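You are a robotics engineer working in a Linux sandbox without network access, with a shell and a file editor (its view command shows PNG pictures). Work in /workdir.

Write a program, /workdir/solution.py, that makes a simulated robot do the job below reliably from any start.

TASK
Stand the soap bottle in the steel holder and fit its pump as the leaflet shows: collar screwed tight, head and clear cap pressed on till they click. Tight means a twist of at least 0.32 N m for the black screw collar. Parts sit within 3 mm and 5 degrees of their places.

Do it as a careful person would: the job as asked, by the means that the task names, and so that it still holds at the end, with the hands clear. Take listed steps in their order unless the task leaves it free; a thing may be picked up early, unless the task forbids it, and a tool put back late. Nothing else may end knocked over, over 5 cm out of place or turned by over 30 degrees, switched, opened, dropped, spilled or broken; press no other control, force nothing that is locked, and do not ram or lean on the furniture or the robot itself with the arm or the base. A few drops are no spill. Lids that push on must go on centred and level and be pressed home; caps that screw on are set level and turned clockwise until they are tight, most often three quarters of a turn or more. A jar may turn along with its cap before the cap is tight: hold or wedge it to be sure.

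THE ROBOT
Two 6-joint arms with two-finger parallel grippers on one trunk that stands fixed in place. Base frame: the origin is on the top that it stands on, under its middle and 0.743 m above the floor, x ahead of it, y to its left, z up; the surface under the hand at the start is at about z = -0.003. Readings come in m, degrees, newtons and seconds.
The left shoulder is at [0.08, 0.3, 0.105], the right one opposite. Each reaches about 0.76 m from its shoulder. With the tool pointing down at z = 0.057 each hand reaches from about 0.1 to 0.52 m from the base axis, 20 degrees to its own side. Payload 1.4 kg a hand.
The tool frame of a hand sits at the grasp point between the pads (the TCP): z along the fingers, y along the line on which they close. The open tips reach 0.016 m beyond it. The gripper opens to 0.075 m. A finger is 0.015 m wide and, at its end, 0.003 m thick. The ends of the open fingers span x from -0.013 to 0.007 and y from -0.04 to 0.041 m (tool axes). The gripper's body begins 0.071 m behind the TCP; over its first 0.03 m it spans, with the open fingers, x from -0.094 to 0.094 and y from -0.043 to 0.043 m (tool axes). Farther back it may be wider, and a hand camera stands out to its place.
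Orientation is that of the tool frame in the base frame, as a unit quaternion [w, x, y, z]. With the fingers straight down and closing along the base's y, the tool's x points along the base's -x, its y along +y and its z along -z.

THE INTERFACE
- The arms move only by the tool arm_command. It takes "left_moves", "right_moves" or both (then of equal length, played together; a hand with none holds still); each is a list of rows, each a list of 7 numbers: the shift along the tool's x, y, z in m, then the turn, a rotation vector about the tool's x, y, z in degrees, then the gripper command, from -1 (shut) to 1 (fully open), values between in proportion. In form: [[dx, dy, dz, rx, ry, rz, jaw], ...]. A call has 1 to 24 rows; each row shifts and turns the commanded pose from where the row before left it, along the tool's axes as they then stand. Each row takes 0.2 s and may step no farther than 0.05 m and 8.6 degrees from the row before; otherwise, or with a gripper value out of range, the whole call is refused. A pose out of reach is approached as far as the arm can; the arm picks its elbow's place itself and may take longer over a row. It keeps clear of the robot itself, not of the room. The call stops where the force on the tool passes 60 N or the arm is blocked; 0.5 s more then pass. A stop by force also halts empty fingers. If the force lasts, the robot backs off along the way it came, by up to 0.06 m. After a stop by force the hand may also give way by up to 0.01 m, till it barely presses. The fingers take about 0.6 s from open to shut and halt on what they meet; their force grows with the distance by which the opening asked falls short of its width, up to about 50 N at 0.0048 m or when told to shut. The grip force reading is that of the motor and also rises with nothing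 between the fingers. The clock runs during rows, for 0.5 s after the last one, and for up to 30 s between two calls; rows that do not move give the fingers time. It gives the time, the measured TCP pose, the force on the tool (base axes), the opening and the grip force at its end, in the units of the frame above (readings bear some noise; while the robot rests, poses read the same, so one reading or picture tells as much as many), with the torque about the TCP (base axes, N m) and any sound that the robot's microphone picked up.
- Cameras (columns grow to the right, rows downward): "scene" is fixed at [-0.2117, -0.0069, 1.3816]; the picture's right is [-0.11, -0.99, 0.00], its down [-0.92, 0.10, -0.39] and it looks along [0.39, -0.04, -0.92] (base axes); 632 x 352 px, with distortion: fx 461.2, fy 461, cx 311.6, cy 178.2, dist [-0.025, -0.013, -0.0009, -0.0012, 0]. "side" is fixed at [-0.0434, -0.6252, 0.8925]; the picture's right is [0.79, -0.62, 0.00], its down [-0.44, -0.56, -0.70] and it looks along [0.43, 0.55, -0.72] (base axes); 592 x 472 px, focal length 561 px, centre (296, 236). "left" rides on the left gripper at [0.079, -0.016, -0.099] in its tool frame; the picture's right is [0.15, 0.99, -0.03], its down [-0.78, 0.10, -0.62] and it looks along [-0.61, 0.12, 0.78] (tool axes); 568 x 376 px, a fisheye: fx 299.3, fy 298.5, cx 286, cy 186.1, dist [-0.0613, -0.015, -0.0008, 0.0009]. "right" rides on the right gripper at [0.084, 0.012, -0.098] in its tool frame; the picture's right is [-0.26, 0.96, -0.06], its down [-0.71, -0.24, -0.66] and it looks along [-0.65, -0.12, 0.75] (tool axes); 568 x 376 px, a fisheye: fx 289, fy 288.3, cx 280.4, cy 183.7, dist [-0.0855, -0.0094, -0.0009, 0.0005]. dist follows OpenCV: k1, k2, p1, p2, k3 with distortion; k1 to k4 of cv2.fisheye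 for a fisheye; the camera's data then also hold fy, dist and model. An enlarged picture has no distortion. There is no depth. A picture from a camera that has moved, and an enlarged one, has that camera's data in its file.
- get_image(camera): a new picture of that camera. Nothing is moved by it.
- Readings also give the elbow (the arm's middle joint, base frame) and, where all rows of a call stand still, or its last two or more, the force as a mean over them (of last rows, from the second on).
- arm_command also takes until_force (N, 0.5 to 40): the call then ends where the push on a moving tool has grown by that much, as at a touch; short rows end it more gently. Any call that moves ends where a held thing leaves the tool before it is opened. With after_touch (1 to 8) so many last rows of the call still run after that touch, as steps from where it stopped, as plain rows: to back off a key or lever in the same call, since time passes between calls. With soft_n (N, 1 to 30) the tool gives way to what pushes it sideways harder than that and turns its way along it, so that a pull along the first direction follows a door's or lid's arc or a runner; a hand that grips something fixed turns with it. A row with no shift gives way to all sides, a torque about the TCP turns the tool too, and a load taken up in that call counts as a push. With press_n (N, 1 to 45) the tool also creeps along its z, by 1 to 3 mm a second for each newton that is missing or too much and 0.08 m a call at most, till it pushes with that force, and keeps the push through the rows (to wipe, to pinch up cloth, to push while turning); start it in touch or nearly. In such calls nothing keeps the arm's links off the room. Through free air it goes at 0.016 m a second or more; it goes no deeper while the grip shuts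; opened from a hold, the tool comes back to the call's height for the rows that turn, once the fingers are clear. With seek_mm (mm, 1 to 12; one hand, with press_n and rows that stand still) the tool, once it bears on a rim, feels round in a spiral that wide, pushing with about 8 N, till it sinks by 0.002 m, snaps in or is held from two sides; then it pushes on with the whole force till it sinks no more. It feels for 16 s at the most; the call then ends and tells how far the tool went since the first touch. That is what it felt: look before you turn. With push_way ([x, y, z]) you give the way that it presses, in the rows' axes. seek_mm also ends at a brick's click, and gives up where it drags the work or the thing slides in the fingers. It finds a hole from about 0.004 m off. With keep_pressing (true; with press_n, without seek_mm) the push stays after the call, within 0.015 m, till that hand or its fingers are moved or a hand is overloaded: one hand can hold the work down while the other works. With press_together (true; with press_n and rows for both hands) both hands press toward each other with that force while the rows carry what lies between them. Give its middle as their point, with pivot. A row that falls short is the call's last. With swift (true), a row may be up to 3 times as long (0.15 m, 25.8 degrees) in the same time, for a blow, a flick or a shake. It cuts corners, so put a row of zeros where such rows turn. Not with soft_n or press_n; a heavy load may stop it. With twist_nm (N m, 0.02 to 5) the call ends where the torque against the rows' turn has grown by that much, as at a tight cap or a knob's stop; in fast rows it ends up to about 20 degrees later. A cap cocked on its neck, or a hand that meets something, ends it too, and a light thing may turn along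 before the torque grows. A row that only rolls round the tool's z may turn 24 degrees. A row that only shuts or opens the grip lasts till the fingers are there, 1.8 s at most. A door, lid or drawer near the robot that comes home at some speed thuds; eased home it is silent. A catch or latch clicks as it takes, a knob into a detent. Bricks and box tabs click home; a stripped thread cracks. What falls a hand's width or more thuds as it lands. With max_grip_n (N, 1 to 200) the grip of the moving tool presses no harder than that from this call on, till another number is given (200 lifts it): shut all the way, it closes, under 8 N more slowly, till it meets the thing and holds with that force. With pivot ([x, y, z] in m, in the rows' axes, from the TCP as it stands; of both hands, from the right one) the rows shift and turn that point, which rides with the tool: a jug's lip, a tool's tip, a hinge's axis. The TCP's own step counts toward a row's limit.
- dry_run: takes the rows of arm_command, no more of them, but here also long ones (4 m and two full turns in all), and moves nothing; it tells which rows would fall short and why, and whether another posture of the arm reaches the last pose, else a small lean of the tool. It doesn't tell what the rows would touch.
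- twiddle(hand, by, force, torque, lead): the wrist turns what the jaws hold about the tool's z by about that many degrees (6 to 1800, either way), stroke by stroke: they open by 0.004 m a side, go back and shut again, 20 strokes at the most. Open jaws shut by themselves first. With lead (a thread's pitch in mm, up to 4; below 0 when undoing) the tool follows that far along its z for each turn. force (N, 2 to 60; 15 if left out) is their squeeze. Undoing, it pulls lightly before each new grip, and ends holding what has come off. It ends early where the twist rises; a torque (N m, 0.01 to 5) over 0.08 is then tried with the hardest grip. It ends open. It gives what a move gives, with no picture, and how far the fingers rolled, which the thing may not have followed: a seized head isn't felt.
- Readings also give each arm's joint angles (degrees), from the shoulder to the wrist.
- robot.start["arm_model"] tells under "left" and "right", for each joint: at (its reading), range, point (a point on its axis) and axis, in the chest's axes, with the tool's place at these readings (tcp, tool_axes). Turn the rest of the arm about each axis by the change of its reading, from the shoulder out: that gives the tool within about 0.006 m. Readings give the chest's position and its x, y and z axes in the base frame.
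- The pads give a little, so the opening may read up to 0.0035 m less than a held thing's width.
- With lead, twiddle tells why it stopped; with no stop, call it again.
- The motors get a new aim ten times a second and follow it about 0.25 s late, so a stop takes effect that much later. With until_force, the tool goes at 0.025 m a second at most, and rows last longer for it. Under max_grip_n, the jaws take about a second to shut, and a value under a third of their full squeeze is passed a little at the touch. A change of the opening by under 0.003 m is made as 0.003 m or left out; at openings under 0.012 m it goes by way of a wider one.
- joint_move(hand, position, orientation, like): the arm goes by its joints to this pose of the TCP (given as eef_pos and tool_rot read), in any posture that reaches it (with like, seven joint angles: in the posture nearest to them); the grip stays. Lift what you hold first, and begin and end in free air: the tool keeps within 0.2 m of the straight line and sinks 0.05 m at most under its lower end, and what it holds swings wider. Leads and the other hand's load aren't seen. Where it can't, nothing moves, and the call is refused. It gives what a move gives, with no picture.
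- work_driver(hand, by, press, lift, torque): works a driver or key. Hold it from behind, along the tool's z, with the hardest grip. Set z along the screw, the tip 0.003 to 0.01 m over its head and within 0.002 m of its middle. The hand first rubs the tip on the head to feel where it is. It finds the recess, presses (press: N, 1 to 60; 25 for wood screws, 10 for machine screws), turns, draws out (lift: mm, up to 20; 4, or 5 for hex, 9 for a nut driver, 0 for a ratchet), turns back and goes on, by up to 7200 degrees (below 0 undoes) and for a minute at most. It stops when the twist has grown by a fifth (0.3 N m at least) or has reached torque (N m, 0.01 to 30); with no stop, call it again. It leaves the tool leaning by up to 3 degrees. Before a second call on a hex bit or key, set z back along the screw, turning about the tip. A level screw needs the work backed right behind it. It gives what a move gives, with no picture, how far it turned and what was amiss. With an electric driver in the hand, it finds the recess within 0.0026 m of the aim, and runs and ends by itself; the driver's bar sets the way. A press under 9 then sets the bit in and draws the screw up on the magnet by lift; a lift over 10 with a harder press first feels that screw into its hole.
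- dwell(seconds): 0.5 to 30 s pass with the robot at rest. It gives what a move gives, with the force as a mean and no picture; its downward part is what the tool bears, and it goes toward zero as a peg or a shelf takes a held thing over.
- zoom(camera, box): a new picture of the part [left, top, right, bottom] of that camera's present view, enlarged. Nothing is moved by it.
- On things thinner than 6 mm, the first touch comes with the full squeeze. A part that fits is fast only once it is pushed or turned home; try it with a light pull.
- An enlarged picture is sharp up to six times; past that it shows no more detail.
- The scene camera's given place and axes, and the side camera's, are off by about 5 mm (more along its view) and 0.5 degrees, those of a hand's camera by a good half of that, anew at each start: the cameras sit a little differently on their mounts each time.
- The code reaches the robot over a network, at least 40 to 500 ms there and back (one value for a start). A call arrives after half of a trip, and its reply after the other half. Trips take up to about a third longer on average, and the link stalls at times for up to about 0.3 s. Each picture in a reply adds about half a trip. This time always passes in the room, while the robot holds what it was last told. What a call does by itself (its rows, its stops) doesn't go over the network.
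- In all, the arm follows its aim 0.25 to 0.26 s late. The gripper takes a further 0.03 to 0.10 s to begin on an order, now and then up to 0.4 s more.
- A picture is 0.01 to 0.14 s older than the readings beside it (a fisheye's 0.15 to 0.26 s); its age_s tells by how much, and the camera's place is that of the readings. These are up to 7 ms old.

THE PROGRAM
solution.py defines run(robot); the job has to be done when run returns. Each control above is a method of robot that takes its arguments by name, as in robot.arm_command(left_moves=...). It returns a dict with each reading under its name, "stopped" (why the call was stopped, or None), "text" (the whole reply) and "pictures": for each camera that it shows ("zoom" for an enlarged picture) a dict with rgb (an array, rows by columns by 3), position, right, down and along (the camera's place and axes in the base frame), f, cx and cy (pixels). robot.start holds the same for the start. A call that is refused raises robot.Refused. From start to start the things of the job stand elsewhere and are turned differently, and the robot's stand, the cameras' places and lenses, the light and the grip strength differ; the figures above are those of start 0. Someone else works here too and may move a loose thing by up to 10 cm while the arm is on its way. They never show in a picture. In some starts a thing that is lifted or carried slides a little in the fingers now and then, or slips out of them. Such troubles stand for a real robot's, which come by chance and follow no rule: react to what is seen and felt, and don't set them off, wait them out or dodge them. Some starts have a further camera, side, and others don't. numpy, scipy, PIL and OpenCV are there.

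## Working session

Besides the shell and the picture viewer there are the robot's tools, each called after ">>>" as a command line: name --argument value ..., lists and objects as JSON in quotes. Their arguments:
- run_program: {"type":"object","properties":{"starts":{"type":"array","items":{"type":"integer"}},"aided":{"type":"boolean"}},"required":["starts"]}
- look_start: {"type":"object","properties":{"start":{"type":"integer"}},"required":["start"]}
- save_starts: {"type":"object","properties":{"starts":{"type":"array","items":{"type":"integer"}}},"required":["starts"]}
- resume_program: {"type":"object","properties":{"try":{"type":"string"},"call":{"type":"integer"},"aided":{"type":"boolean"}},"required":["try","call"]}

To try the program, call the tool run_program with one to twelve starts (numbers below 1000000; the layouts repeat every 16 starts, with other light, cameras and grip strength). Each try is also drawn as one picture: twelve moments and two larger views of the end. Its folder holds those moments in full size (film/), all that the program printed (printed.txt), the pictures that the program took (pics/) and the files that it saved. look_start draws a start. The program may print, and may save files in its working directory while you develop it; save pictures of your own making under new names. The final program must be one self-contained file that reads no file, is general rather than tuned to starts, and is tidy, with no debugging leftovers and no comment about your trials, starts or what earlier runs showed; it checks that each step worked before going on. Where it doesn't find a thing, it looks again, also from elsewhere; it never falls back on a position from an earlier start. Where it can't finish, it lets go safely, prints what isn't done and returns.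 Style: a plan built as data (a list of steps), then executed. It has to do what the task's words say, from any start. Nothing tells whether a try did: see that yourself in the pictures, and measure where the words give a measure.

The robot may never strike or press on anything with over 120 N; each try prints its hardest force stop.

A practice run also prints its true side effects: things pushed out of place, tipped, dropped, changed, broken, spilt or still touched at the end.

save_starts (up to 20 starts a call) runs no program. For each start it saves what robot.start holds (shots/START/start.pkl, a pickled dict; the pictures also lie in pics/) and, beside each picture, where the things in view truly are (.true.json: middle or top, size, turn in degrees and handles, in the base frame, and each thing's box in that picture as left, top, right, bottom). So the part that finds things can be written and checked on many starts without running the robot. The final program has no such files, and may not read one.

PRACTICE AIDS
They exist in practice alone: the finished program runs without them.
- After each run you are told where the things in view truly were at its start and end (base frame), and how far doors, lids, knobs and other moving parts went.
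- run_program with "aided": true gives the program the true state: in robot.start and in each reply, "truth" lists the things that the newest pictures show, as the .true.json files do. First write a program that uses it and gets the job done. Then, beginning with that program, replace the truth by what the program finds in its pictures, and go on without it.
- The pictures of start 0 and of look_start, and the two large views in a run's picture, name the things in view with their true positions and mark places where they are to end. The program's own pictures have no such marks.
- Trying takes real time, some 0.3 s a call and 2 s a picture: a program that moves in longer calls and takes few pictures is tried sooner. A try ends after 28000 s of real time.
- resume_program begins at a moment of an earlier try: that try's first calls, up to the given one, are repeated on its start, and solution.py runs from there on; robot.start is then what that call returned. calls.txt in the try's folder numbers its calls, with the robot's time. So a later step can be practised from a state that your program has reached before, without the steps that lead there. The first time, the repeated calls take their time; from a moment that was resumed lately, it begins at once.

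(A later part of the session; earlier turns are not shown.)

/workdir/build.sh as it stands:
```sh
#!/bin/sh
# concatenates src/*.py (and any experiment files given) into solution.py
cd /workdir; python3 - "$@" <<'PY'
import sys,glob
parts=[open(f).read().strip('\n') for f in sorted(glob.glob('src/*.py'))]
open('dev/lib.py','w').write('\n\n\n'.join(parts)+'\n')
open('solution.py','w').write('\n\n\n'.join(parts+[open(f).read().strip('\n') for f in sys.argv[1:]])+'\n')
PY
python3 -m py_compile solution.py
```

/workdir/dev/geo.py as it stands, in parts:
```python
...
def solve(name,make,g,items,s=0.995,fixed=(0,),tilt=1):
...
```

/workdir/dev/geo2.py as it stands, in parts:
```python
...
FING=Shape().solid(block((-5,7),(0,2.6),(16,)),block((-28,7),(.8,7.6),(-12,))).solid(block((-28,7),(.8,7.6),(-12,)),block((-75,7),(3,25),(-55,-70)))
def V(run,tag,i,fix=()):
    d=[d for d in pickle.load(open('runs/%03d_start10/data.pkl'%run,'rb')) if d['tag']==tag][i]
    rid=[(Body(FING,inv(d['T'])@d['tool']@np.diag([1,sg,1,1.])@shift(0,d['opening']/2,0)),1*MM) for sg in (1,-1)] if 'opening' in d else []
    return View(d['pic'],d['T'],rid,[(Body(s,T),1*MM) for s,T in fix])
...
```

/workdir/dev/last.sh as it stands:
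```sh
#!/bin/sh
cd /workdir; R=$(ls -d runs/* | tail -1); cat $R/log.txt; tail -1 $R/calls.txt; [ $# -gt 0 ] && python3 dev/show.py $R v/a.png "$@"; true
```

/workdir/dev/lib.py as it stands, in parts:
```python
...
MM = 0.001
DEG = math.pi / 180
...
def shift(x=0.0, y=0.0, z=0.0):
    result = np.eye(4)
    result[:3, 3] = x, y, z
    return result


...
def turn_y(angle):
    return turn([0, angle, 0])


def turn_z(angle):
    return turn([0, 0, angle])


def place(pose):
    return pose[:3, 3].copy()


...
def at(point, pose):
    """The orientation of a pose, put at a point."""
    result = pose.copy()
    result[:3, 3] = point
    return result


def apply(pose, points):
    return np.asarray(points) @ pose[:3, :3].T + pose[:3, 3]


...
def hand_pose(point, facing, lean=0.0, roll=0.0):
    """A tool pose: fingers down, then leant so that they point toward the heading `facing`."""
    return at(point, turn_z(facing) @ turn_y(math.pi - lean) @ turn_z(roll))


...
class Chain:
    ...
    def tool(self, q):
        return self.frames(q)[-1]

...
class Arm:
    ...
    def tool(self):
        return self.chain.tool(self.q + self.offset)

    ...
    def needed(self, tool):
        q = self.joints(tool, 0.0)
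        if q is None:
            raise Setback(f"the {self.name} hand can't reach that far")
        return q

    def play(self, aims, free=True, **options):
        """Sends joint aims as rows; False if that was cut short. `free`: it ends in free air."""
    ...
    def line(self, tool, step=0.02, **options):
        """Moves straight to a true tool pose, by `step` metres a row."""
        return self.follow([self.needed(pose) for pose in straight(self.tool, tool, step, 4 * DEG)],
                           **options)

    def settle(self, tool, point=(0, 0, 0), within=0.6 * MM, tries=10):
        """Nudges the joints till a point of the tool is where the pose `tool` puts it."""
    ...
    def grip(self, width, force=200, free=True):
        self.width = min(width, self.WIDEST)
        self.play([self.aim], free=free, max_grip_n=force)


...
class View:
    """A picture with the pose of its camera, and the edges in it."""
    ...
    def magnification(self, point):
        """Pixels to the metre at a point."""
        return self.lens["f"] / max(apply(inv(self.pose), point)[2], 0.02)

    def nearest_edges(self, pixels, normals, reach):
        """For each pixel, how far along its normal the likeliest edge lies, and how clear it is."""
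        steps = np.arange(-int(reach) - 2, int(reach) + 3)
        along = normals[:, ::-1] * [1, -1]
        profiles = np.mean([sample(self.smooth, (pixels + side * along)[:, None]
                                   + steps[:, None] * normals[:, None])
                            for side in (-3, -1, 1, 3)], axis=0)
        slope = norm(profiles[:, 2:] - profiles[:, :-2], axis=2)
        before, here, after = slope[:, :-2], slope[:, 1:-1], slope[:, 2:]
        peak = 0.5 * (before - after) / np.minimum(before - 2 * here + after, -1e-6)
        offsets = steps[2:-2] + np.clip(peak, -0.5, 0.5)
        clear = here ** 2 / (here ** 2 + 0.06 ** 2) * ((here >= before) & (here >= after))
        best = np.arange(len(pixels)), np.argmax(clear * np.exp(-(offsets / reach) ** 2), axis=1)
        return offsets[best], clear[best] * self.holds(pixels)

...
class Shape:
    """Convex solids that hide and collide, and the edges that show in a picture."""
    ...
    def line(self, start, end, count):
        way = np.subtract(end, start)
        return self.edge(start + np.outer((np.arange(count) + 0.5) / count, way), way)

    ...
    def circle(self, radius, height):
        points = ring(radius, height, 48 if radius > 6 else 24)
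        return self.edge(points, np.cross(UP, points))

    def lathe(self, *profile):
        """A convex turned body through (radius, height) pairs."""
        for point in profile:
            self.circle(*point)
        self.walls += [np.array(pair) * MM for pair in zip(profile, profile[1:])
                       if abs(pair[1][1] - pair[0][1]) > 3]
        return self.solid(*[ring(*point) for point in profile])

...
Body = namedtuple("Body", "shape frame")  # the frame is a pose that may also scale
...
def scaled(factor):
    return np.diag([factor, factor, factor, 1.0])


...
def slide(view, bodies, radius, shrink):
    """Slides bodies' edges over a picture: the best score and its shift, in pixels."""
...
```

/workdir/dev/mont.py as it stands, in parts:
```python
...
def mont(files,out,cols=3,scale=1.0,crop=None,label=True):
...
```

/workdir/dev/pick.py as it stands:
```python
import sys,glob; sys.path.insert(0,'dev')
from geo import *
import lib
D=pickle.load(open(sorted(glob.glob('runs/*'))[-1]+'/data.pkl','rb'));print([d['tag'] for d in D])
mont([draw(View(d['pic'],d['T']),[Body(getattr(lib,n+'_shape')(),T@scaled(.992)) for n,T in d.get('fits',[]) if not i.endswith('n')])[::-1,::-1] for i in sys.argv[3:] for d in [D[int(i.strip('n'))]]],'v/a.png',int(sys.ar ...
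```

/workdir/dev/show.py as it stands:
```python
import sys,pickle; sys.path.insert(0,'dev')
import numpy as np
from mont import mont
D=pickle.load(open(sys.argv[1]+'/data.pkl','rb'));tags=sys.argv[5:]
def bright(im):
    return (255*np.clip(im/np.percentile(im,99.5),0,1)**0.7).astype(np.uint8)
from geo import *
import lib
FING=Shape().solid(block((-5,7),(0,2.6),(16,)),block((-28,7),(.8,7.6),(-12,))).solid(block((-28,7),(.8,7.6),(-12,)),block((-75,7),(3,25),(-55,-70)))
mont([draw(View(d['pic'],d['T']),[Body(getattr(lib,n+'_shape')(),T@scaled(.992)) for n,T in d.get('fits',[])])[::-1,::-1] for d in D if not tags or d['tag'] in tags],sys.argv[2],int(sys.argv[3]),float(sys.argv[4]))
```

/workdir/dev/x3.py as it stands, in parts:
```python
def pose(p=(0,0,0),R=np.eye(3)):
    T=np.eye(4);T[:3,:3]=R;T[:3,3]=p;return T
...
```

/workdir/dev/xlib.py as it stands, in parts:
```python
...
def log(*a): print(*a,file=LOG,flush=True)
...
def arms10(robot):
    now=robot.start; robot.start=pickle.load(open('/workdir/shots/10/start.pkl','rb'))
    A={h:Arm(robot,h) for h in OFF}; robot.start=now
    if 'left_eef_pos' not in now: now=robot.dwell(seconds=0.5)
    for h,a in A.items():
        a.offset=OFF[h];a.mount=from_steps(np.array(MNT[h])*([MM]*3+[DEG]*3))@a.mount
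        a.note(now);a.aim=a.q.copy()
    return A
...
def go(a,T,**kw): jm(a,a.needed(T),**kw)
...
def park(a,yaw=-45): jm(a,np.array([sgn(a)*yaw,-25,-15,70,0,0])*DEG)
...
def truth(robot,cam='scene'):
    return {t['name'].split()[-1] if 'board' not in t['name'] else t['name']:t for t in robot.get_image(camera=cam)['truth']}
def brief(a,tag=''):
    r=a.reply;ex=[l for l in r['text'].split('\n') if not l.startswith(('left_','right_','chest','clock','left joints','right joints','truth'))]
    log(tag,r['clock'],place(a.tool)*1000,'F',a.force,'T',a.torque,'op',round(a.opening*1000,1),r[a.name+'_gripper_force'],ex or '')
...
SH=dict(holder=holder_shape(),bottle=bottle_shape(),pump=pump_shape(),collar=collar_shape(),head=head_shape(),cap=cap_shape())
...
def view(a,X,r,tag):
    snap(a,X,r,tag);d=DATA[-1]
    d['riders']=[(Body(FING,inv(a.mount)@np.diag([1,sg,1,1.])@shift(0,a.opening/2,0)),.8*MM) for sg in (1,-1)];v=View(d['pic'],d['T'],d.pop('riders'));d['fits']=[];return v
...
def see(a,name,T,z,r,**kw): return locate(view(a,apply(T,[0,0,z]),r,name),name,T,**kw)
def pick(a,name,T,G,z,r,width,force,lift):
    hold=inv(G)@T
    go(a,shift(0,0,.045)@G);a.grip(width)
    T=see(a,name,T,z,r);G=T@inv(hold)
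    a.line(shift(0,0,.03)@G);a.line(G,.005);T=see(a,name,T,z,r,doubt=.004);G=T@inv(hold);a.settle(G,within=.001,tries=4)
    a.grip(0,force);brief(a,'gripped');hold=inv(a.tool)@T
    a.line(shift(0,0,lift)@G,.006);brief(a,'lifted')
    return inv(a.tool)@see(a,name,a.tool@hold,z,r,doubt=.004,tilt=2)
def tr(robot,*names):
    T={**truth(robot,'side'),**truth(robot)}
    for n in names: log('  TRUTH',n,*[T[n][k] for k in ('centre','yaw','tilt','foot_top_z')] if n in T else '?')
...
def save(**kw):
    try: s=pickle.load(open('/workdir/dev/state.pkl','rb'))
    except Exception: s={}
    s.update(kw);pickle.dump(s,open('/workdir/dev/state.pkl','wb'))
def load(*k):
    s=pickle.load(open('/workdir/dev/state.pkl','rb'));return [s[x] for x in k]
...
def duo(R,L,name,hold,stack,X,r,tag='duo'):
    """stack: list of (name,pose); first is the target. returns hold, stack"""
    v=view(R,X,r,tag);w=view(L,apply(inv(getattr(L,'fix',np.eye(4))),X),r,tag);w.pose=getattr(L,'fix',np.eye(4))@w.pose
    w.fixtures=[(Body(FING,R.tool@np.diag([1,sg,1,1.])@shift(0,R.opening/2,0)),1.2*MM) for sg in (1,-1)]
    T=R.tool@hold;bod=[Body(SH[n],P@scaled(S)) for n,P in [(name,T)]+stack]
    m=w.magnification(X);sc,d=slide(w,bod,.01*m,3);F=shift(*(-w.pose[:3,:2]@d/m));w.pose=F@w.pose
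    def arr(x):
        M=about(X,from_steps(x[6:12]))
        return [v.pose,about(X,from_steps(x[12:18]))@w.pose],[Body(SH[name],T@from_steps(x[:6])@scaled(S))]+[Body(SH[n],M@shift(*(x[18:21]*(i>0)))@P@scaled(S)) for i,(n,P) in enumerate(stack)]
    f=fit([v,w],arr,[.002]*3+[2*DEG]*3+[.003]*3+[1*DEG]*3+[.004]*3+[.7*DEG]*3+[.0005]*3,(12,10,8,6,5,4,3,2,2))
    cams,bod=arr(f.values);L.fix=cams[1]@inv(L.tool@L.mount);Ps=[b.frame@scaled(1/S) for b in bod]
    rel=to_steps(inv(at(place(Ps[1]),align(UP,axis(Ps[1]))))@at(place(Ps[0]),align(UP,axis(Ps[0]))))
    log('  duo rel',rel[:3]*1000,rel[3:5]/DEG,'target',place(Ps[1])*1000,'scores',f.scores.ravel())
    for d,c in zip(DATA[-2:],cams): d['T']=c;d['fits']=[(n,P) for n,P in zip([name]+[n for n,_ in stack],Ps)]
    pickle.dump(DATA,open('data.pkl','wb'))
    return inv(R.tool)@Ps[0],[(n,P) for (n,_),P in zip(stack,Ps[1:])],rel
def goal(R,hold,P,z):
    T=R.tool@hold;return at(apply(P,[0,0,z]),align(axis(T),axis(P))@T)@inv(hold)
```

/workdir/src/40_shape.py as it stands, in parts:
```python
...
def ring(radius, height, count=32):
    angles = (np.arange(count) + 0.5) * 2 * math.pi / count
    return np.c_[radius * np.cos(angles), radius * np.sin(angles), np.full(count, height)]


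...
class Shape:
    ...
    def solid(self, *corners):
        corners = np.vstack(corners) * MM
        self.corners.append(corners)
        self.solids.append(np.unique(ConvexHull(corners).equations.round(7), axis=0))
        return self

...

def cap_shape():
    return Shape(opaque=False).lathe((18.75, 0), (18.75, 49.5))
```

>>> resume_program --try "018_start10" --call 422 --aided true

```text
start 10: the program ran to its end; ended at 435 s after 66 calls; force stops 0; side effects: none; picture: runs/020_start10/film.png
truly, at the start (base frame, m): steel holder middle [0.256, -0.018, 0.006], turned 171.0 degrees; hand soap bottle middle [0.358, 0.14, 0.05], turned -110.0 degrees; foaming pump middle [0.348, 0.202, 0.07], turned -2.0 degrees; black screw collar middle [0.325, -0.275, 0.011], turned 64.0 degrees; white pump head middle [0.266, -0.172, 0.008], turned -69.0 degrees; clear cap middle [0.223, -0.261, 0.016], turned 108.0 degrees; pump leaflet middle [0.517, -0.305, 0.121], turned -88.0 degrees; bottle board middle [0.306, 0.167, 0.044], turned -88.0 degrees; cap board middle [0.264, -0.235, -0.006], turned -71.0 degrees
truly, at the end (base frame, m): steel holder middle [0.25, -0.017, 0.006], turned 133.0 degrees; hand soap bottle middle [0.25, -0.017, 0.053], turned -139.0 degrees; foaming pump middle [0.25, -0.017, 0.078], turned -80.0 degrees; black screw collar middle [0.25, -0.017, 0.106], turned -168.0 degrees; white pump head middle [0.248, -0.018, 0.145], turned -51.0 degrees; clear cap middle [0.223, -0.261, 0.016], turned -168.0 degrees; bottle board middle [0.305, 0.166, 0.044], turned -88.0 degrees; cap board middle [0.264, -0.235, -0.006], turned -71.0 degrees; pump leaflet middle [0.517, -0.305, 0.121], turned -88.0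 degrees
```

```bash
cd /workdir && dev/last.sh | cut -c1-250 | sed 's/scores.*//'
```

```text
  duo rel [ 0.73  1.69 48.85] [0.86 0.37] target [252.38 -18.45 107.25] 
miss [-0.91 -2.06 -6.54]
 403.5 [248.53 -20.83 171.19] F [3.5 5.5 2.9] T [-0.03  0.    0.04] op 18.9 55.1 
  duo rel [ 1.04 -1.2  42.55] [ 0.38 -0.44] target [250.67 -17.69 107.79] 
miss [-1.24  0.87 -0.26]
 411.5 [247.96 -20.01 171.18] F [1.8 3.5 2.3] T [-0.02 -0.02 -0.01] op 18.9 55.2 
  duo rel [-0.03 -0.27 42.8 ] [ 0.46 -0.29] target [251.05 -17.86 107.61] 
miss [-0.16 -0.06 -0.51]
  duo rel [ 0.01 -0.04 39.14] [-0.15  0.08] target [251.04 -18.07 107.01] 
f8 415.1 [248.19 -20.28 165.48] F [1.1 3.  7.2] T [-0.09  0.04  0.  ] op 18.9 55.3 
  duo rel [-0.02 -0.05 38.29] [-0.21  0.19] target [250.89 -18.59 106.47] 
f13 416.8 [247.58 -20.19 163.82] F [ 0.7  2.5 10.4] T [-0.02 -0.02  0.03] op 18.9 55.2 
  duo rel [ 0.02 -0.07 37.27] [-0.44  0.21] target [250.19 -18.63 105.81] 
f18 418.6 [246.77 -20.48 162.55] F [ 0.1  0.5 13.9] T [-0.06 -0.04  0.07] op 18.9 55.2 
  duo rel [ 0.04 -0.11 36.65] [-0.66  0.29] target [249.3  -18.89 105.05] 
f23 420.3 [246.21 -21.32 158.68] F [-0.6 -2.  15.6] T [ 0.03 -0.08 -0.01] op 18.9 54.8 
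  duo rel [ 0.1  -0.06 33.96] [-1.19  0.72] target [248.51 -20.   103.81] 
f28 422.0 [245.28 -21.82 156.36] F [-0.2 -1.8 20.9] T [-0.02 -0.08  0.01] op 18.9 54.9 
  duo rel [-0.29 -0.23 32.28] [-1.55  1.02] target [247.53 -20.57 103.32] 
f33 423.7 [244.95 -21.86 152.57] F [ 0.   0.5 23.5] T [ 0.06 -0.07  0.02] op 18.9 55.3 
  duo rel [-0.72 -0.45 28.5 ] [-2.05  1.9 ] target [247.04 -20.94 103.51] 
f38 425.4 [244.44 -21.96 151.39] F [ 2.   2.  29.7] T [ 0.02 -0.04 -0.02] op 18.9 54.3 
  duo rel [-0.91 -0.61 28.02] [-2.07  2.2 ] target [246.43 -21.03 103.01] 
f43 427.1 [244.6  -22.47 150.42] F [-0.7  0.3 29.9] T [ 0.06 -0.11  0.01] op 18.9 55.2 
  duo rel [-0.78 -0.56 27.34] [-2.28  2.5 ] target [246.26 -21.75 102.77] 
f48 428.8 [243.87 -22.61 145.14] F [ 0.4  0.3 33.7] T [ 0.18 -0.21  0.02] op 18.9 54.9 ['heard: snap']
  duo rel [-0.37 -0.29 22.72] [-2.28  2.11] target [245.33 -22.08 102.89] 
{'stopped': None, 'clock': 428.8, 'chest position': [-0.0002, -0.0, 0.105], 'chest axes': [[1.0, 0.0, 0.0003], [0.0, 1.0, 0.0], [-0.0003, 0.0, 1.0]], 'heard': 'snap', 'pictures': {}}
open 432.4 [249.1  -20.62 156.25] F [-0.1  0.8 -1.2] T [ 0.03 -0.04 -0.06] op 39.7 0.1 
  duo rel [ 4.15  1.59 34.58] [-0.66 -0.37] target [246.18 -21.54 102.56] 
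  TRUTH head [0.248, -0.018, 0.145] -51.0 1 [0.134, 0.156]
  TRUTH pump [0.25, -0.017, 0.078] -80.0 0 [0.009, 0.146]
488 434.5 s arm_command
```

```bash
cd /workdir
cat > dev/x10.py <<'EOF'
def run(robot):
    A=arms10(robot);L,R=A['left'],A['right'];R.width=.07
    P=shift(.251,-.018,.107);st=[('collar',P@shift(0,0,-.013)),('pump',P),('head',at(place(P)+[0,0,.028],turn_z(-140*DEG))),('bottle',at(place(P)-[0,0,.105],turn_z(-139*DEG)))]
    T={**truth(robot,'side'),**truth(robot)}['cap'];log(T)
    K=at(T['centre'],turn_z(288*DEG)@turn_y(90*DEG))@shift(0,0,-.025);mid=apply(K,[0,0,.025])
    park(R,14)
    for f,l in ((14,10),(-30,0),(-72,-12)):
        go(R,hand_pose(mid+[0,0,.085],f*DEG,l*DEG));view(R,mid,.05,'lying')
    log(truth(robot,'right')['cap'])
    hold=pick(R,'cap',K,hand_pose(apply(K,[0,0,.032])+[0,0,.004],-72*DEG,-15*DEG),.025,.045,.07,15,.1)
    park(R,20);G=hand_pose([0,0,0],55*DEG,75*DEG);G=shift(*(place(P)+[0,0,.062]-place(G@hold)))@G;go(R,shift(0,0,.03)@G);R.line(G);brief(R);tr(robot,'cap')
    view(R,place(R.tool@hold)+[0,0,.025],.04,'held');view(L,place(R.tool@hold)+[0,0,.025],.04,'held')
    hold,st,rel=duo(R,L,'cap',hold,st,place(P)+[0,0,.05],.07)
    save(st3=st,khold=hold)
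EOF
./build.sh dev/xlib.py dev/x10.py
```

```text
(no output)
```

>>> resume_program --try "020_start10" --call 488 --aided true

```text
start 10: the program ran to its end; ended at 466 s after 28 calls; force stops 0; side effects: pump cap is still touched; picture: runs/021_start10/film.png
truly, at the start (base frame, m): steel holder middle [0.256, -0.018, 0.006], turned 171.0 degrees; hand soap bottle middle [0.358, 0.14, 0.05], turned -110.0 degrees; foaming pump middle [0.348, 0.202, 0.07], turned -2.0 degrees; black screw collar middle [0.325, -0.275, 0.011], turned 64.0 degrees; white pump head middle [0.266, -0.172, 0.008], turned -69.0 degrees; clear cap middle [0.223, -0.261, 0.016], turned 108.0 degrees; pump leaflet middle [0.517, -0.305, 0.121], turned -88.0 degrees; bottle board middle [0.306, 0.167, 0.044], turned -88.0 degrees; cap board middle [0.264, -0.235, -0.006], turned -71.0 degrees
truly, at the end (base frame, m): steel holder middle [0.25, -0.017, 0.006], turned 133.0 degrees; hand soap bottle middle [0.25, -0.017, 0.053], turned -139.0 degrees; foaming pump middle [0.25, -0.017, 0.078], turned -80.0 degrees; black screw collar middle [0.25, -0.017, 0.106], turned -168.0 degrees; white pump head middle [0.248, -0.018, 0.145], turned -51.0 degrees; clear cap middle [0.249, -0.02, 0.188], turned -130.0 degrees; bottle board middle [0.305, 0.166, 0.044], turned -88.0 degrees; cap board middle [0.264, -0.235, -0.006], turned -71.0 degrees; pump leaflet middle [0.517, -0.305, 0.121], turned -88.0 degrees
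```

```bash
cd /workdir && dev/last.sh 5 0.6 | cut -c1-250
```

```text
{'name': 'clear cap', 'centre': [0.223, -0.261, 0.016], 'size': [0.037, 0.037, 0.05], 'yaw': -168.0, 'tilt': 90, 'foot_top_z': [-0.002, 0.035]}
{'name': 'clear cap', 'centre': [0.223, -0.261, 0.016], 'size': [0.037, 0.037, 0.05], 'yaw': -168.0, 'tilt': 90, 'foot_top_z': [-0.002, 0.035]}
  locate cap 0.28 0.25 [-7.9  -8.98  1.57] [ 0.02  0.01 -0.2 ]
  locate cap 0.36 0.29 [-0.6   0.74 -0.81] [-0.05 -0.02 -0.26]
gripped 453.2 [ 215.51 -276.26   19.27] F [-0.8 -0.9  0.6] T [-0.03  0.09  0.02] op 32.7 9.9 
lifted 457.3 [ 215.74 -276.19  117.99] F [ 0.  -0.7 -4. ] T [-0.09 -0.11  0.09] op 32.7 10.3 
  locate cap 0.27 0.28 [-0.43  2.12 -0.96] [-0.14 -0.04 -0.5 ]
 465.7 [249.96 -23.44 205.03] F [-0.1  3.8 -0.6] T [-0.03  0.09 -0.04] op 32.4 9.4 
  TRUTH cap [0.249, -0.02, 0.188] -130.0 4 [0.162, 0.215]
  duo rel [-2.75 -0.84 78.02] [ 0.79 -0.58] target [251.7  -18.07  93.64] scores [0.24 0.21 0.04 0.14 0.   0.13 0.59 0.46 0.35 0.31]
516 466.2 s zoom
```

View /workdir/v/a.png

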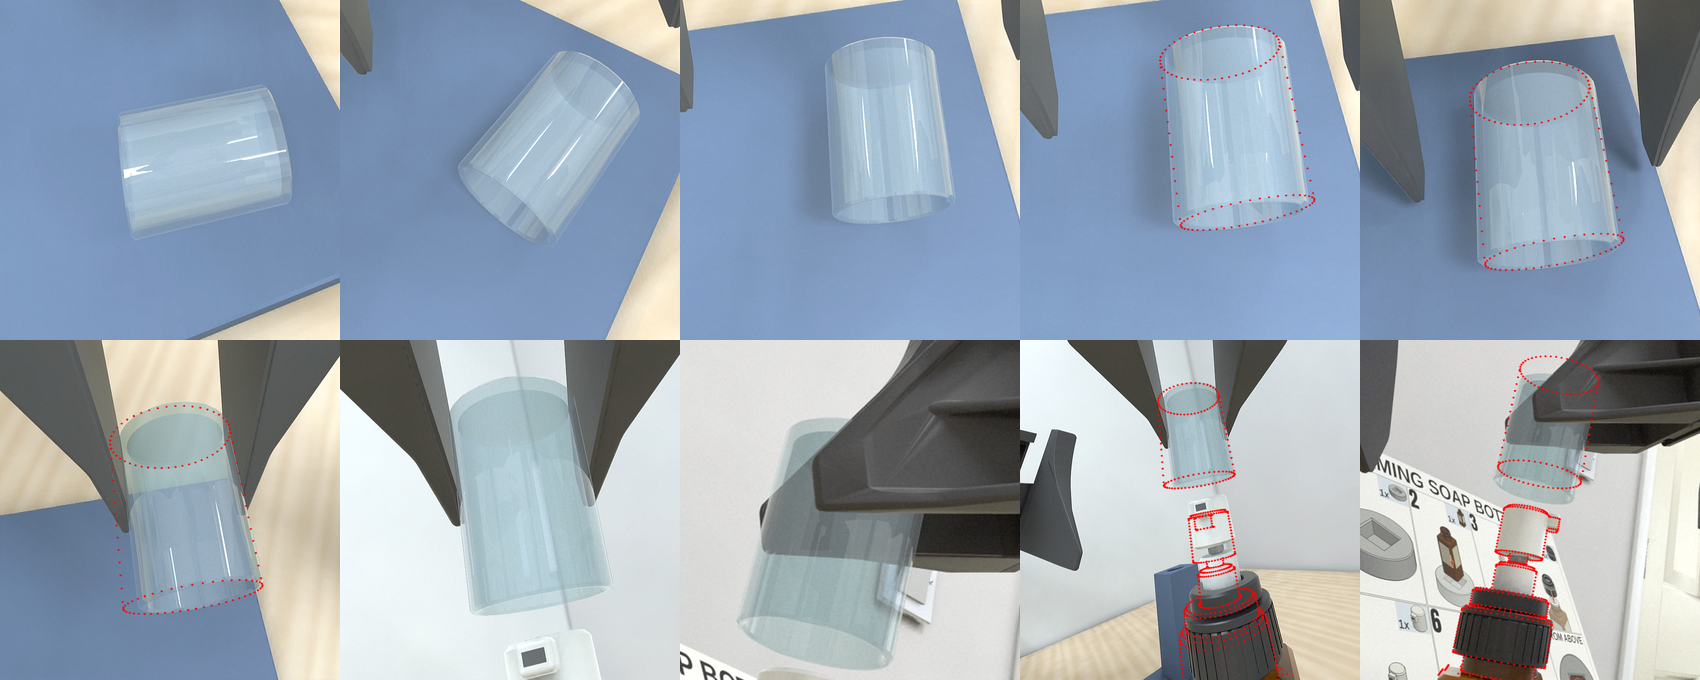

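```bash
cd /workdir && cat > dev/geo3.py <<'EOF'
import sys; sys.path.insert(0,'dev')
from geo2 import *
import lib
D=pickle.load(open('runs/021_start10/data.pkl','rb'))
def cap(g): return Shape(False).lathe((g[0],0),(g[1],g[2])).circle(g[3],0).circle(g[4],g[5])
K=D[3]['fits'][0][1];it=[]
hold=inv(D[5]['tool'])@D[5]['fits'][0][1]
for i,d in enumerate(D[:7]):
    n=[e['tag'] for e in D[:i]].count(d['tag']);it.append((V(21,d['tag'],n),K if i<5 else d['tool']@hold))
it.append((V(21,'held',1,[(FING,D[6]['tool']@np.diag([1,sg,1,1.])@shift(0.008,.0162,0)) for sg in (1,-1)]),shift(0,0,-.008)@D[6]['tool']@hold))
o=solve('cap',cap,[18.75,17,50,17,15.5,48],it,s=.992,tilt=3,fixed=(2,))
def st(im):
    lo,hi=np.percentile(im[100:-100,150:-150],[8,99]);return (255*np.clip((im-lo)/(hi-lo),0,1)).astype(np.uint8)[::-1,::-1]
mont([st(D[1]['pic']['rgb']),st(D[4]['pic']['rgb']),D[6]['pic']['rgb'][::-1,::-1],o[1],o[4],o[6]],'v/a.png',3,1)
EOF
python3 dev/geo3.py
```

```text
cap [18.26 17.55 50.   17.41 15.85 47.41] 
   sd [0.07 0.07 0.   0.11 0.08 0.09] scores [0.34 0.31 0.34 0.37 0.39 0.3  0.3  0.37] depth% [ 0.18 -0.43 -0.96 -0.69 -1.21 -1.56 -1.2  -0.26]
```

View /workdir/v/a.png

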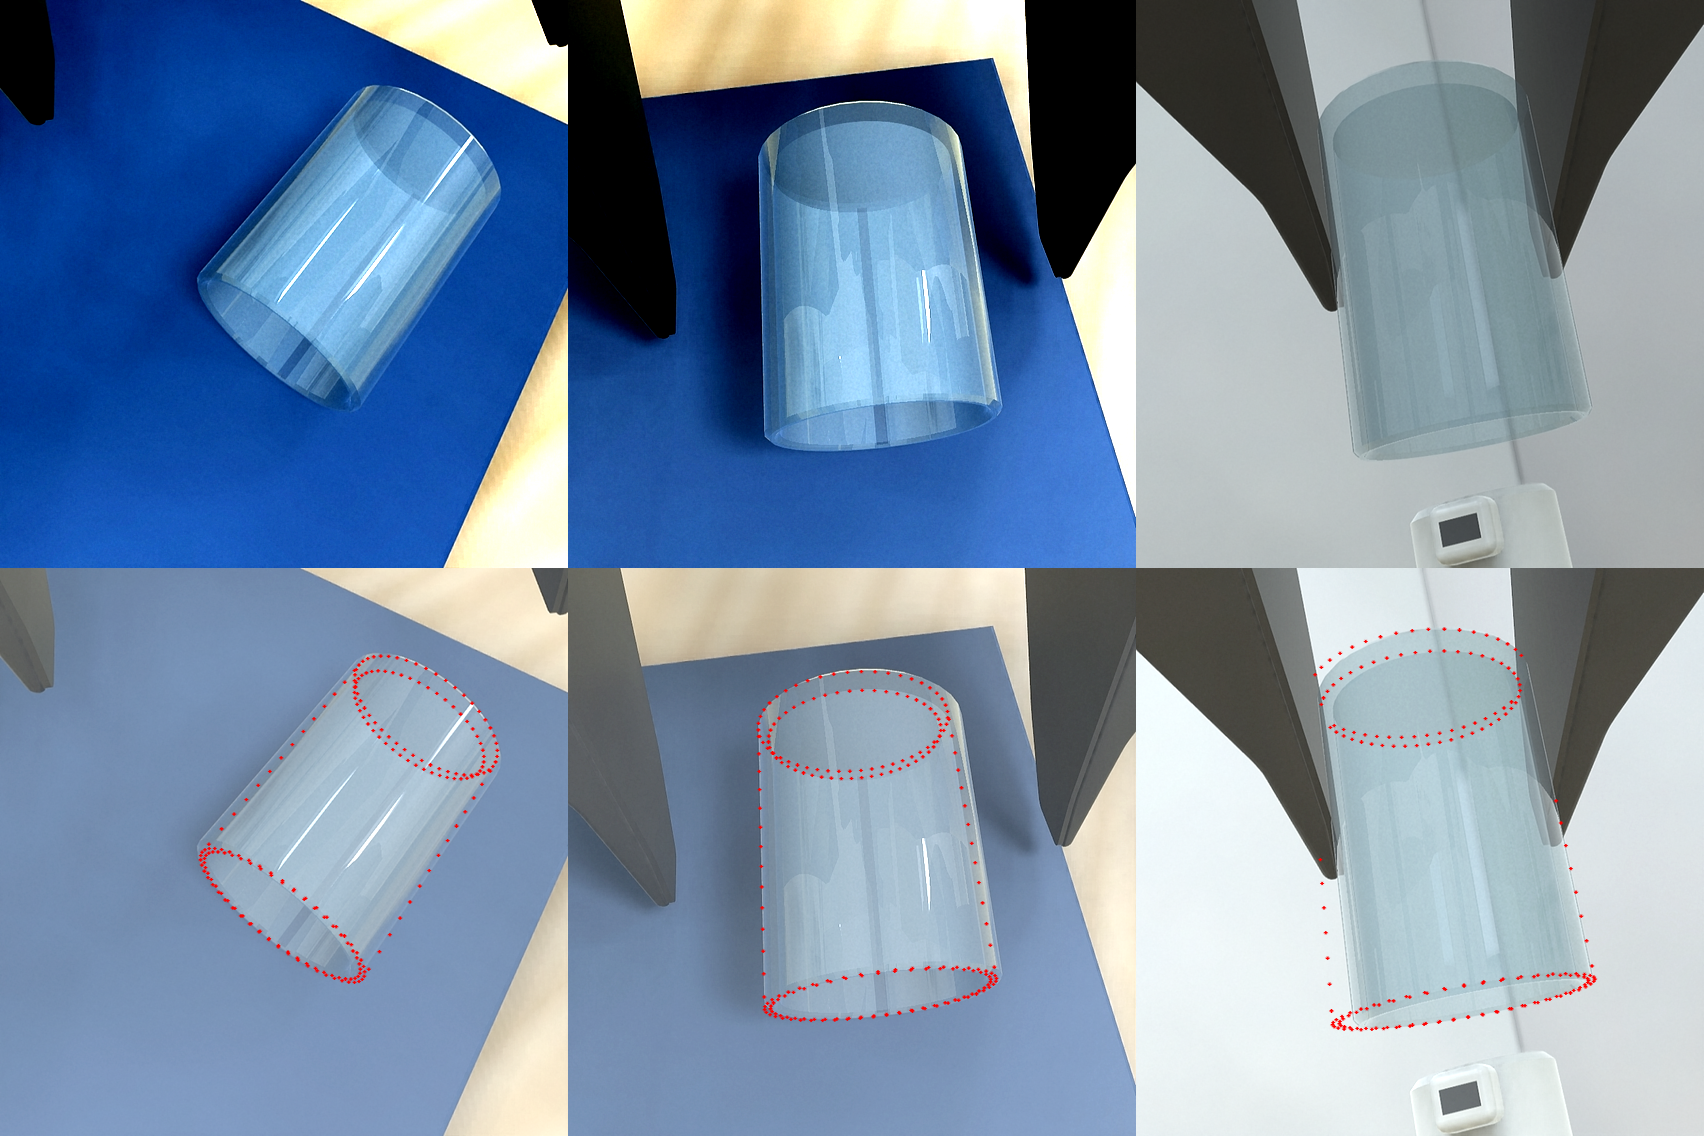

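```bash
cd /workdir && sed -i 's/here \*\* 2 + 0.06 \*\* 2/here ** 2 + 0.03 ** 2/' src/30_view.py && ./build.sh && cat > dev/geo3.py <<'EOF'
import sys; sys.path.insert(0,'dev')
from geo2 import *
import lib
D=pickle.load(open('runs/021_start10/data.pkl','rb'))
def cap(g):
    s=Shape(False).circle(g[2],0).circle(g[1],g[3]).circle(g[4],50).circle(g[0],g[5]).circle(g[1],g[6]).circle(g[0],g[7])
    s.walls+=[np.array([[g[0],1],[g[0],49]])*MM,np.array([[g[1],1],[g[1],47]])*MM];return s
K=D[3]['fits'][0][1];it=[]
for i,d in enumerate(D[:5]):
    n=[e['tag'] for e in D[:i]].count(d['tag']);it.append((V(21,d['tag'],n),K))
K0=at([.223,-.261,.016],turn_z(288*DEG)@turn_y(90*DEG))@shift(0,0,-.025)
it+=[(View(d['pic'],d['T']),K0) for d in pickle.load(open('runs/008_start10/data.pkl','rb')) if d['tag']=='cap']
o=solve('cap',cap,[18.75,16.3,17.5,47.5,17.8,1.2,1.2,49],it,s=.992,tilt=3,fixed=(0,))
def st(im):
    lo,hi=np.percentile(im[100:-100,150:-150],[8,99]);return (255*np.clip((im-lo)/(hi-lo),0,1)).astype(np.uint8)[::-1,::-1]
big=lambda im,x,y:cv2.resize(np.ascontiguousarray(im[y:y+140,x:x+280]),None,fx=3,fy=3,interpolation=cv2.INTER_CUBIC)
a=st(D[4]['pic']['rgb'])
mont([big(a,170,85),big(a,170,330),big(o[4],170,85),big(o[4],170,330)],'v/a.png',2,1)
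EOF
python3 dev/geo3.py
```

```text
cap [18.75 16.39 17.79 47.06 18.    0.68  0.71 49.15] 
   sd [0.   0.03 0.06 0.04 0.05 0.04 0.04 0.05] scores [0.43 0.55 0.4  0.56 0.61 0.59 0.62 0.53] depth% [ 0.39 -0.6  -1.54 -1.   -1.58 -2.48  1.34 -1.62]
```

View /workdir/v/a.png

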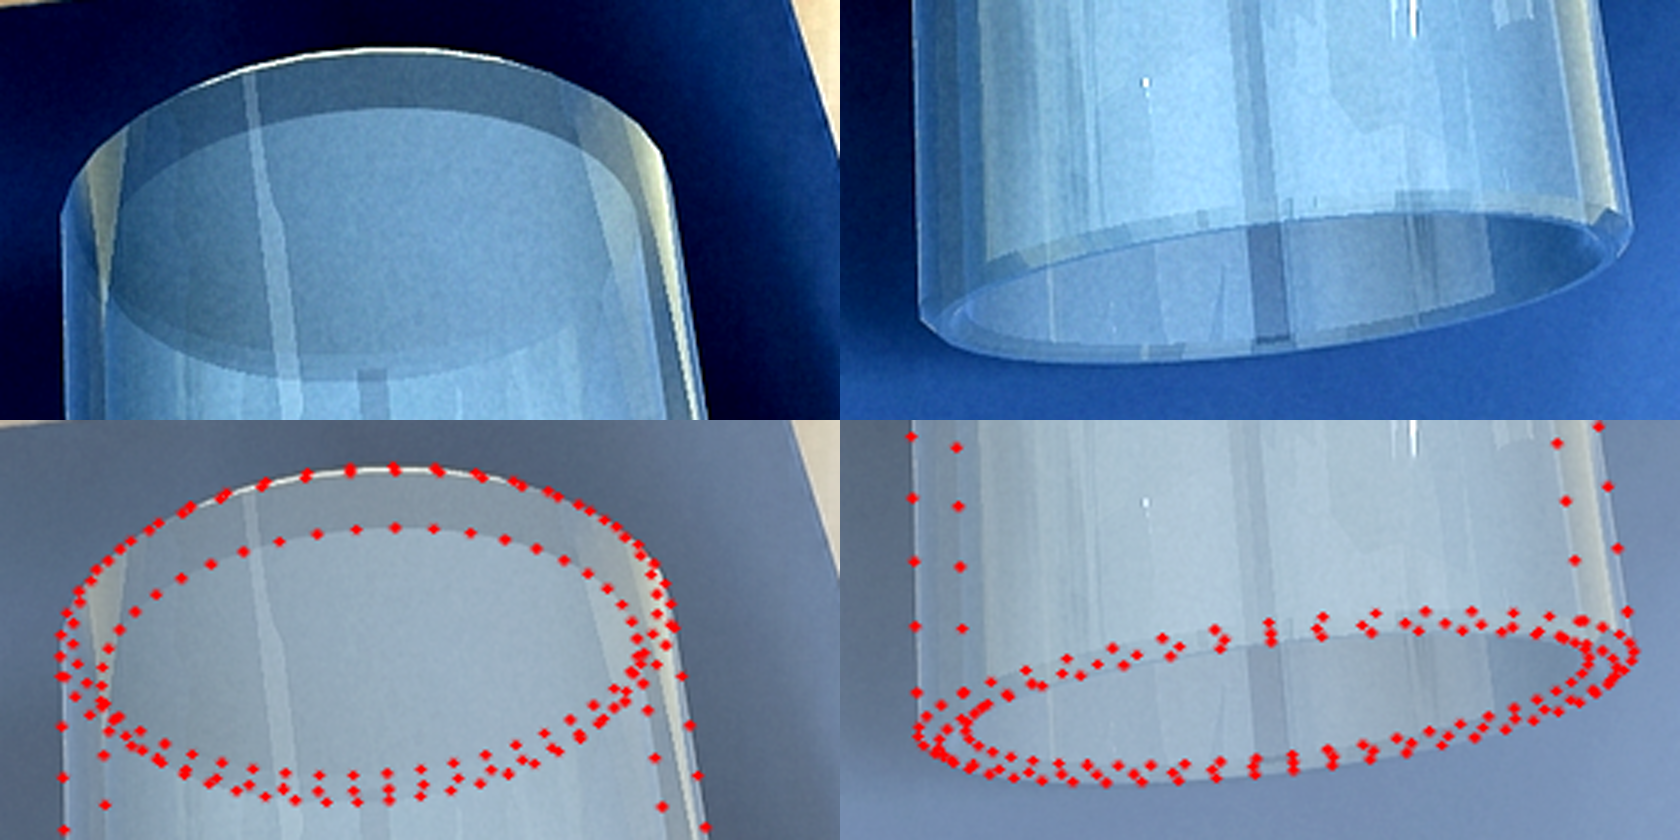

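```bash
cd /workdir && python3 - <<'EOF'
s=open('src/40_shape.py').read()
i=s.index('def cap_shape')
s=s[:i]+'''def cap_shape():
    shape = Shape(opaque=False).circle(17.6, 0).circle(16.35, 47.05).circle(18.4, 49.6)
    shape.walls += [np.array([[radius, 1], [radius, 47]]) * MM for radius in (18.75, 16.35)]
    return shape.solid(ring(18.75, 0), ring(18.75, 50))
'''
open('src/40_shape.py','w').write(s)
s=open('dev/xlib.py').read()
s=s.replace('''    T=R.tool@hold;bod=[Body(SH[n],P@scaled(S)) for n,P in [(name,T)]+stack]
''','''    m=v.magnification(X);sc,d=slide(v,[Body(SH[n],P@scaled(S)) for n,P in stack],.012*m,2);F=shift(*(v.pose[:3,:2]@d/m));stack=[(n,F@P) for n,P in stack];w.pose=F@w.pose
    T=R.tool@hold;bod=[Body(SH[n],P@scaled(S)) for n,P in [(name,T)]+stack]
''').replace("slide(w,bod,.01*m,3)","slide(w,bod,.01*m,2)")
open('dev/xlib.py','w').write(s)
EOF
cat > dev/x10.py <<'EOF'
def run(robot):
    A=arms10(robot);L,R=A['left'],A['right'];R.width=.07
    P=shift(.251,-.018,.107);st=[('collar',P@shift(0,0,-.013)),('pump',P),('head',at(place(P)+[0,0,.028],turn_z(-140*DEG))),('bottle',at(place(P)-[0,0,.105],turn_z(-139*DEG)))]
    K=at([.217,-.268,.016],turn_z(288*DEG)@turn_y(90*DEG))@shift(0,0,-.025);mid=apply(K,[0,0,.025])
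    park(R,14);G=hand_pose(apply(K,[0,0,.034])+[0,0,.007],-72*DEG,-15*DEG);hold=inv(G)@K
    go(R,shift(0,0,.05)@G);K=see(R,'cap',K,.025,.045);G=K@inv(hold);R.line(shift(0,0,.03)@G);R.line(G,.005);K=see(R,'cap',K,.025,.04,doubt=.004);G=K@inv(hold);R.settle(G,within=.001,tries=4)
    for w in (.042,.0385,.035): R.grip(w);brief(R,'w%g'%w)
    hold=inv(R.tool)@K;R.line(shift(0,0,.1)@G,.006);brief(R,'lifted');hold=inv(R.tool)@see(R,'cap',R.tool@hold,.025,.04,doubt=.004,tilt=3)
    park(R,20);G=hand_pose([0,0,0],55*DEG,75*DEG);G=shift(*(place(P)+[0,0,.068]-place(G@hold)))@G;go(R,shift(0,0,.03)@G);R.line(G);brief(R);tr(robot,'cap')
    for z in (.068,.068,.045,.030,.028,.028):
        hold,st,rel=duo(R,L,'cap',hold,st,place(P)+[0,0,.02+z/2],.04+z/2);tr(robot,'cap')
        G=goal(R,hold,st[0][1],z);R.line(G,.003);R.settle(G,place(hold),within=.4*MM);brief(R)
    X=place(P)+[0,0,.03];hold,st,rel=duo(R,L,'cap',hold,st,X,.05)
    save(st3=st,khold=hold);log('MARK',R.reply['clock'])
    for z in (.024,.021,.018,.015,.012):
        R.play([R.aim+R.needed(goal(R,hold,st[0][1],z))-R.needed(goal(R,hold,st[0][1],z+.003))]*2,free=False);brief(R,'z%g'%z);hold,st,rel=duo(R,L,'cap',hold,st,X,.05);tr(robot,'cap')
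    R.play([R.q]);R.grip(.042);R.grip(.06);brief(R,'open');hold,st,rel=duo(R,L,'cap',hold,st,X,.05);tr(robot,'cap')
EOF
./build.sh dev/xlib.py dev/x10.py
```

```text
(no output)
```

>>> resume_program --try "020_start10" --call 488 --aided true

```text
start 10: the program ran to its end; ended at 522 s after 130 calls; force stops 0; side effects: the hand isn't clear of pump cap; picture: runs/022_start10/film.png
truly, at the start (base frame, m): steel holder middle [0.256, -0.018, 0.006], turned 171.0 degrees; hand soap bottle middle [0.358, 0.14, 0.05], turned -110.0 degrees; foaming pump middle [0.348, 0.202, 0.07], turned -2.0 degrees; black screw collar middle [0.325, -0.275, 0.011], turned 64.0 degrees; white pump head middle [0.266, -0.172, 0.008], turned -69.0 degrees; clear cap middle [0.223, -0.261, 0.016], turned 108.0 degrees; pump leaflet middle [0.517, -0.305, 0.121], turned -88.0 degrees; bottle board middle [0.306, 0.167, 0.044], turned -88.0 degrees; cap board middle [0.264, -0.235, -0.006], turned -71.0 degrees
truly, at the end (base frame, m): steel holder middle [0.25, -0.017, 0.006], turned 133.0 degrees; hand soap bottle middle [0.25, -0.017, 0.053], turned -139.0 degrees; foaming pump middle [0.25, -0.017, 0.078], turned -80.0 degrees; black screw collar middle [0.25, -0.017, 0.106], turned -168.0 degrees; white pump head middle [0.248, -0.018, 0.145], turned -50.0 degrees; clear cap middle [0.25, -0.017, 0.138], turned -135.0 degrees; bottle board middle [0.305, 0.166, 0.044], turned -88.0 degrees; cap board middle [0.264, -0.235, -0.006], turned -71.0 degrees; pump leaflet middle [0.517, -0.305, 0.121], turned -88.0 degrees
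```

```bash
cd /workdir && dev/last.sh | cut -c1-250; python3 dev/pick.py 4 .7 2 3 4 15 16 -3 -2n -1n >/dev/null
```

```text
  locate cap 0.28 0.33 [-1.78 -2.12  1.49] [ 0.04  0.01 -0.44]
  locate cap 0.34 0.36 [-0.66  0.13  0.26] [-0.06 -0.01 -0.72]
w0.042 449.3 [ 218.27 -279.03   25.47] F [-0.1  1.1  1.4] T [-0.04 -0.04 -0.02] op 41.8 0.1 
w0.0385 450.5 [ 218.27 -278.94   25.47] F [0.2 0.6 0.6] T [-0.02 -0.04  0.  ] op 38.9 0.0 
w0.035 451.8 [ 218.08 -278.55   25.37] F [-0.4 -0.4  0.7] T [ 0.   -0.04 -0.03] op 35.1 2.8 
lifted 455.8 [ 217.69 -278.59  123.86] F [ 0.5 -0.3 -2.6] T [ 0.   -0.1   0.04] op 35.1 2.3 
  locate cap 0.33 0.48 [-0.3   2.25  0.87] [0.23 0.08 0.38]
 464.2 [246.03 -21.99 209.56] F [2.1 4.7 4.6] T [-0.08 -0.04 -0.08] op 35.1 2.8 
  TRUTH cap [0.249, -0.013, 0.191] -135.0 1 [0.166, 0.217]
  duo rel [-1.1   3.6  73.04] [-0.34  0.86] target [252.1  -21.36 100.08] scores [0.5  0.52 0.32 0.5  0.04 0.58 0.58 0.34 0.51 0.3 ]
  TRUTH cap [0.249, -0.013, 0.191] -135.0 1 [0.166, 0.217]
 468.4 [246.52 -25.9  204.09] F [ 1.3 -1.4  0.7] T [-0.03  0.01  0.06] op 35.1 2.6 
  duo rel [ 0.85 -1.08 67.81] [0.17 0.11] target [251.77 -21.08  99.87] scores [0.51 0.57 0.63 0.35 0.08 0.59 0.56 0.55 0.37 0.52]
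  TRUTH cap [0.251, -0.018, 0.186] -135.0 0 [0.161, 0.211]
 472.8 [245.55 -24.39 203.59] F [ 0.3 -1.4 -2. ] T [-0.01  0.02  0.05] op 35.1 1.9 
  duo rel [-0.42  0.01 66.91] [-0.33  0.04] target [252.34 -20.78 100.3 ] scores [0.51 0.61 0.62 0.38 0.04 0.56 0.63 0.6  0.34 0.51]
  TRUTH cap [0.249, -0.016, 0.185] -135.0 0 [0.16, 0.21]
 483.4 [246.94 -25.46 181.75] F [0.2 1.5 0.8] T [-0.04  0.02 -0.01] op 36.5 9.8 
  duo rel [-0.19  0.54 45.41] [-0.31  0.28] target [252.92 -21.55  99.99] scores [0.59 0.69 0.63 0.44 0.47 0.59 0.64 0.69 0.35 0.52]
  TRUTH cap [0.25, -0.016, 0.164] -135.0 0 [0.139, 0.188]
 492.6 [246.95 -26.45 166.03] F [-2.7 -2.4  1.5] T [-0.09  0.06 -0.07] op 36.5 9.0 
  duo rel [ 0.66 -0.64 29.8 ] [0.41 0.27] target [251.95 -21.18  99.64] scores [0.52 0.6  0.5  0.43 0.61 0.69 0.65 0.65 0.38 0.51]
  TRUTH cap [0.251, -0.018, 0.148] -135.0 0 [0.123, 0.173]
 501.5 [246.96 -25.98 164.93] F [1.1 2.3 1.5] T [ 0.01 -0.02 -0.03] op 36.5 9.1 
  duo rel [ 0.45 -0.14 28.67] [-0.15 -0.1 ] target [252.42 -21.38  99.78] scores [0.55 0.62 0.54 0.4  0.59 0.68 0.64 0.64 0.39 0.51]
  TRUTH cap [0.251, -0.017, 0.147] -135.0 1 [0.122, 0.172]
 510.5 [246.3  -25.61 165.31] F [1.  2.9 0.4] T [ 0.05 -0.01 -0.04] op 36.5 9.2 
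  duo rel [-0.17  0.4  29.01] [ 0.06 -0.05] target [252.46 -21.2   99.89] scores [0.56 0.61 0.52 0.43 0.56 0.7  0.63 0.66 0.39 0.52]
MARK 510.5
z0.024 511.9 [246.3  -25.61 165.21] F [0.6 2.6 1.2] T [-0.02  0.02  0.01] op 36.5 9.2 
  duo rel [-0.18  0.4  28.99] [ 0.08 -0.09] target [252.45 -21.2   99.81] scores [0.56 0.62 0.55 0.44 0.57 0.72 0.63 0.66 0.37 0.51]
  TRUTH cap [0.25, -0.016, 0.147] -135.0 1 [0.122, 0.172]
z0.021 513.4 [246.44 -26.75 162.73] F [-1.2 -0.2  2.3] T [-0.1   0.06 -0.04] op 36.5 9.6 
  duo rel [-0.04 -0.53 26.54] [-0.01 -0.12] target [252.38 -21.6   99.69] scores [0.59 0.64 0.47 0.44 0.66 0.63 0.64 0.66 0.35 0.51]
  TRUTH cap [0.25, -0.017, 0.145] -135.0 1 [0.12, 0.17]
z0.018 514.9 [246.03 -27.23 160.32] F [-1.4 -0.3  3.2] T [-0.12  0.03 -0.05] op 36.5 9.6 
  duo rel [-0.15 -0.76 24.53] [-0.04 -0.32] target [252.06 -21.85  99.29] scores [0.63 0.57 0.47 0.43 0.68 0.7  0.6  0.66 0.32 0.53]
  TRUTH cap [0.25, -0.018, 0.143] -135.0 1 [0.118, 0.168]
z0.015 516.4 [245.94 -27.13 158.11] F [-1.4  0.9  1.9] T [-0.06  0.05 -0.05] op 36.5 9.9 
  duo rel [-0.27 -0.74 22.12] [ 0.07 -0.35] target [252.01 -21.79  99.46] scores [0.64 0.59 0.42 0.44 0.6  0.68 0.62 0.64 0.3  0.51]
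  TRUTH cap [0.25, -0.018, 0.14] -135.0 1 [0.115, 0.166]
z0.012 518.0 [246.98 -25.94 155.86] F [-2.4 -0.9  2.8] T [-0.12  0.04 -0.05] op 36.5 9.3 
  duo rel [ 0.26  0.09 19.89] [ 0.43 -0.86] target [252.38 -21.36  99.46] scores [0.64 0.59 0.48 0.43 0.55 0.67 0.64 0.61 0.35 0.53]
  TRUTH cap [0.251, -0.017, 0.138] -135.0 1 [0.113, 0.163]
open 521.0 [247.09 -25.83 156.05] F [-0.5  1.6  1.5] T [-0.07  0.05  0.  ] op 60.5 0.1 
  duo rel [-0.33 -0.44 19.61] [0.16 0.31] target [252.36 -21.41  99.61] scores [0.61 0.57 0.45 0.42 0.51 0.66 0.63 0.63 0.35 0.52]
  TRUTH cap [0.25, -0.017, 0.138] -135.0 0 [0.113, 0.163]
618 521.6 s get_image
```

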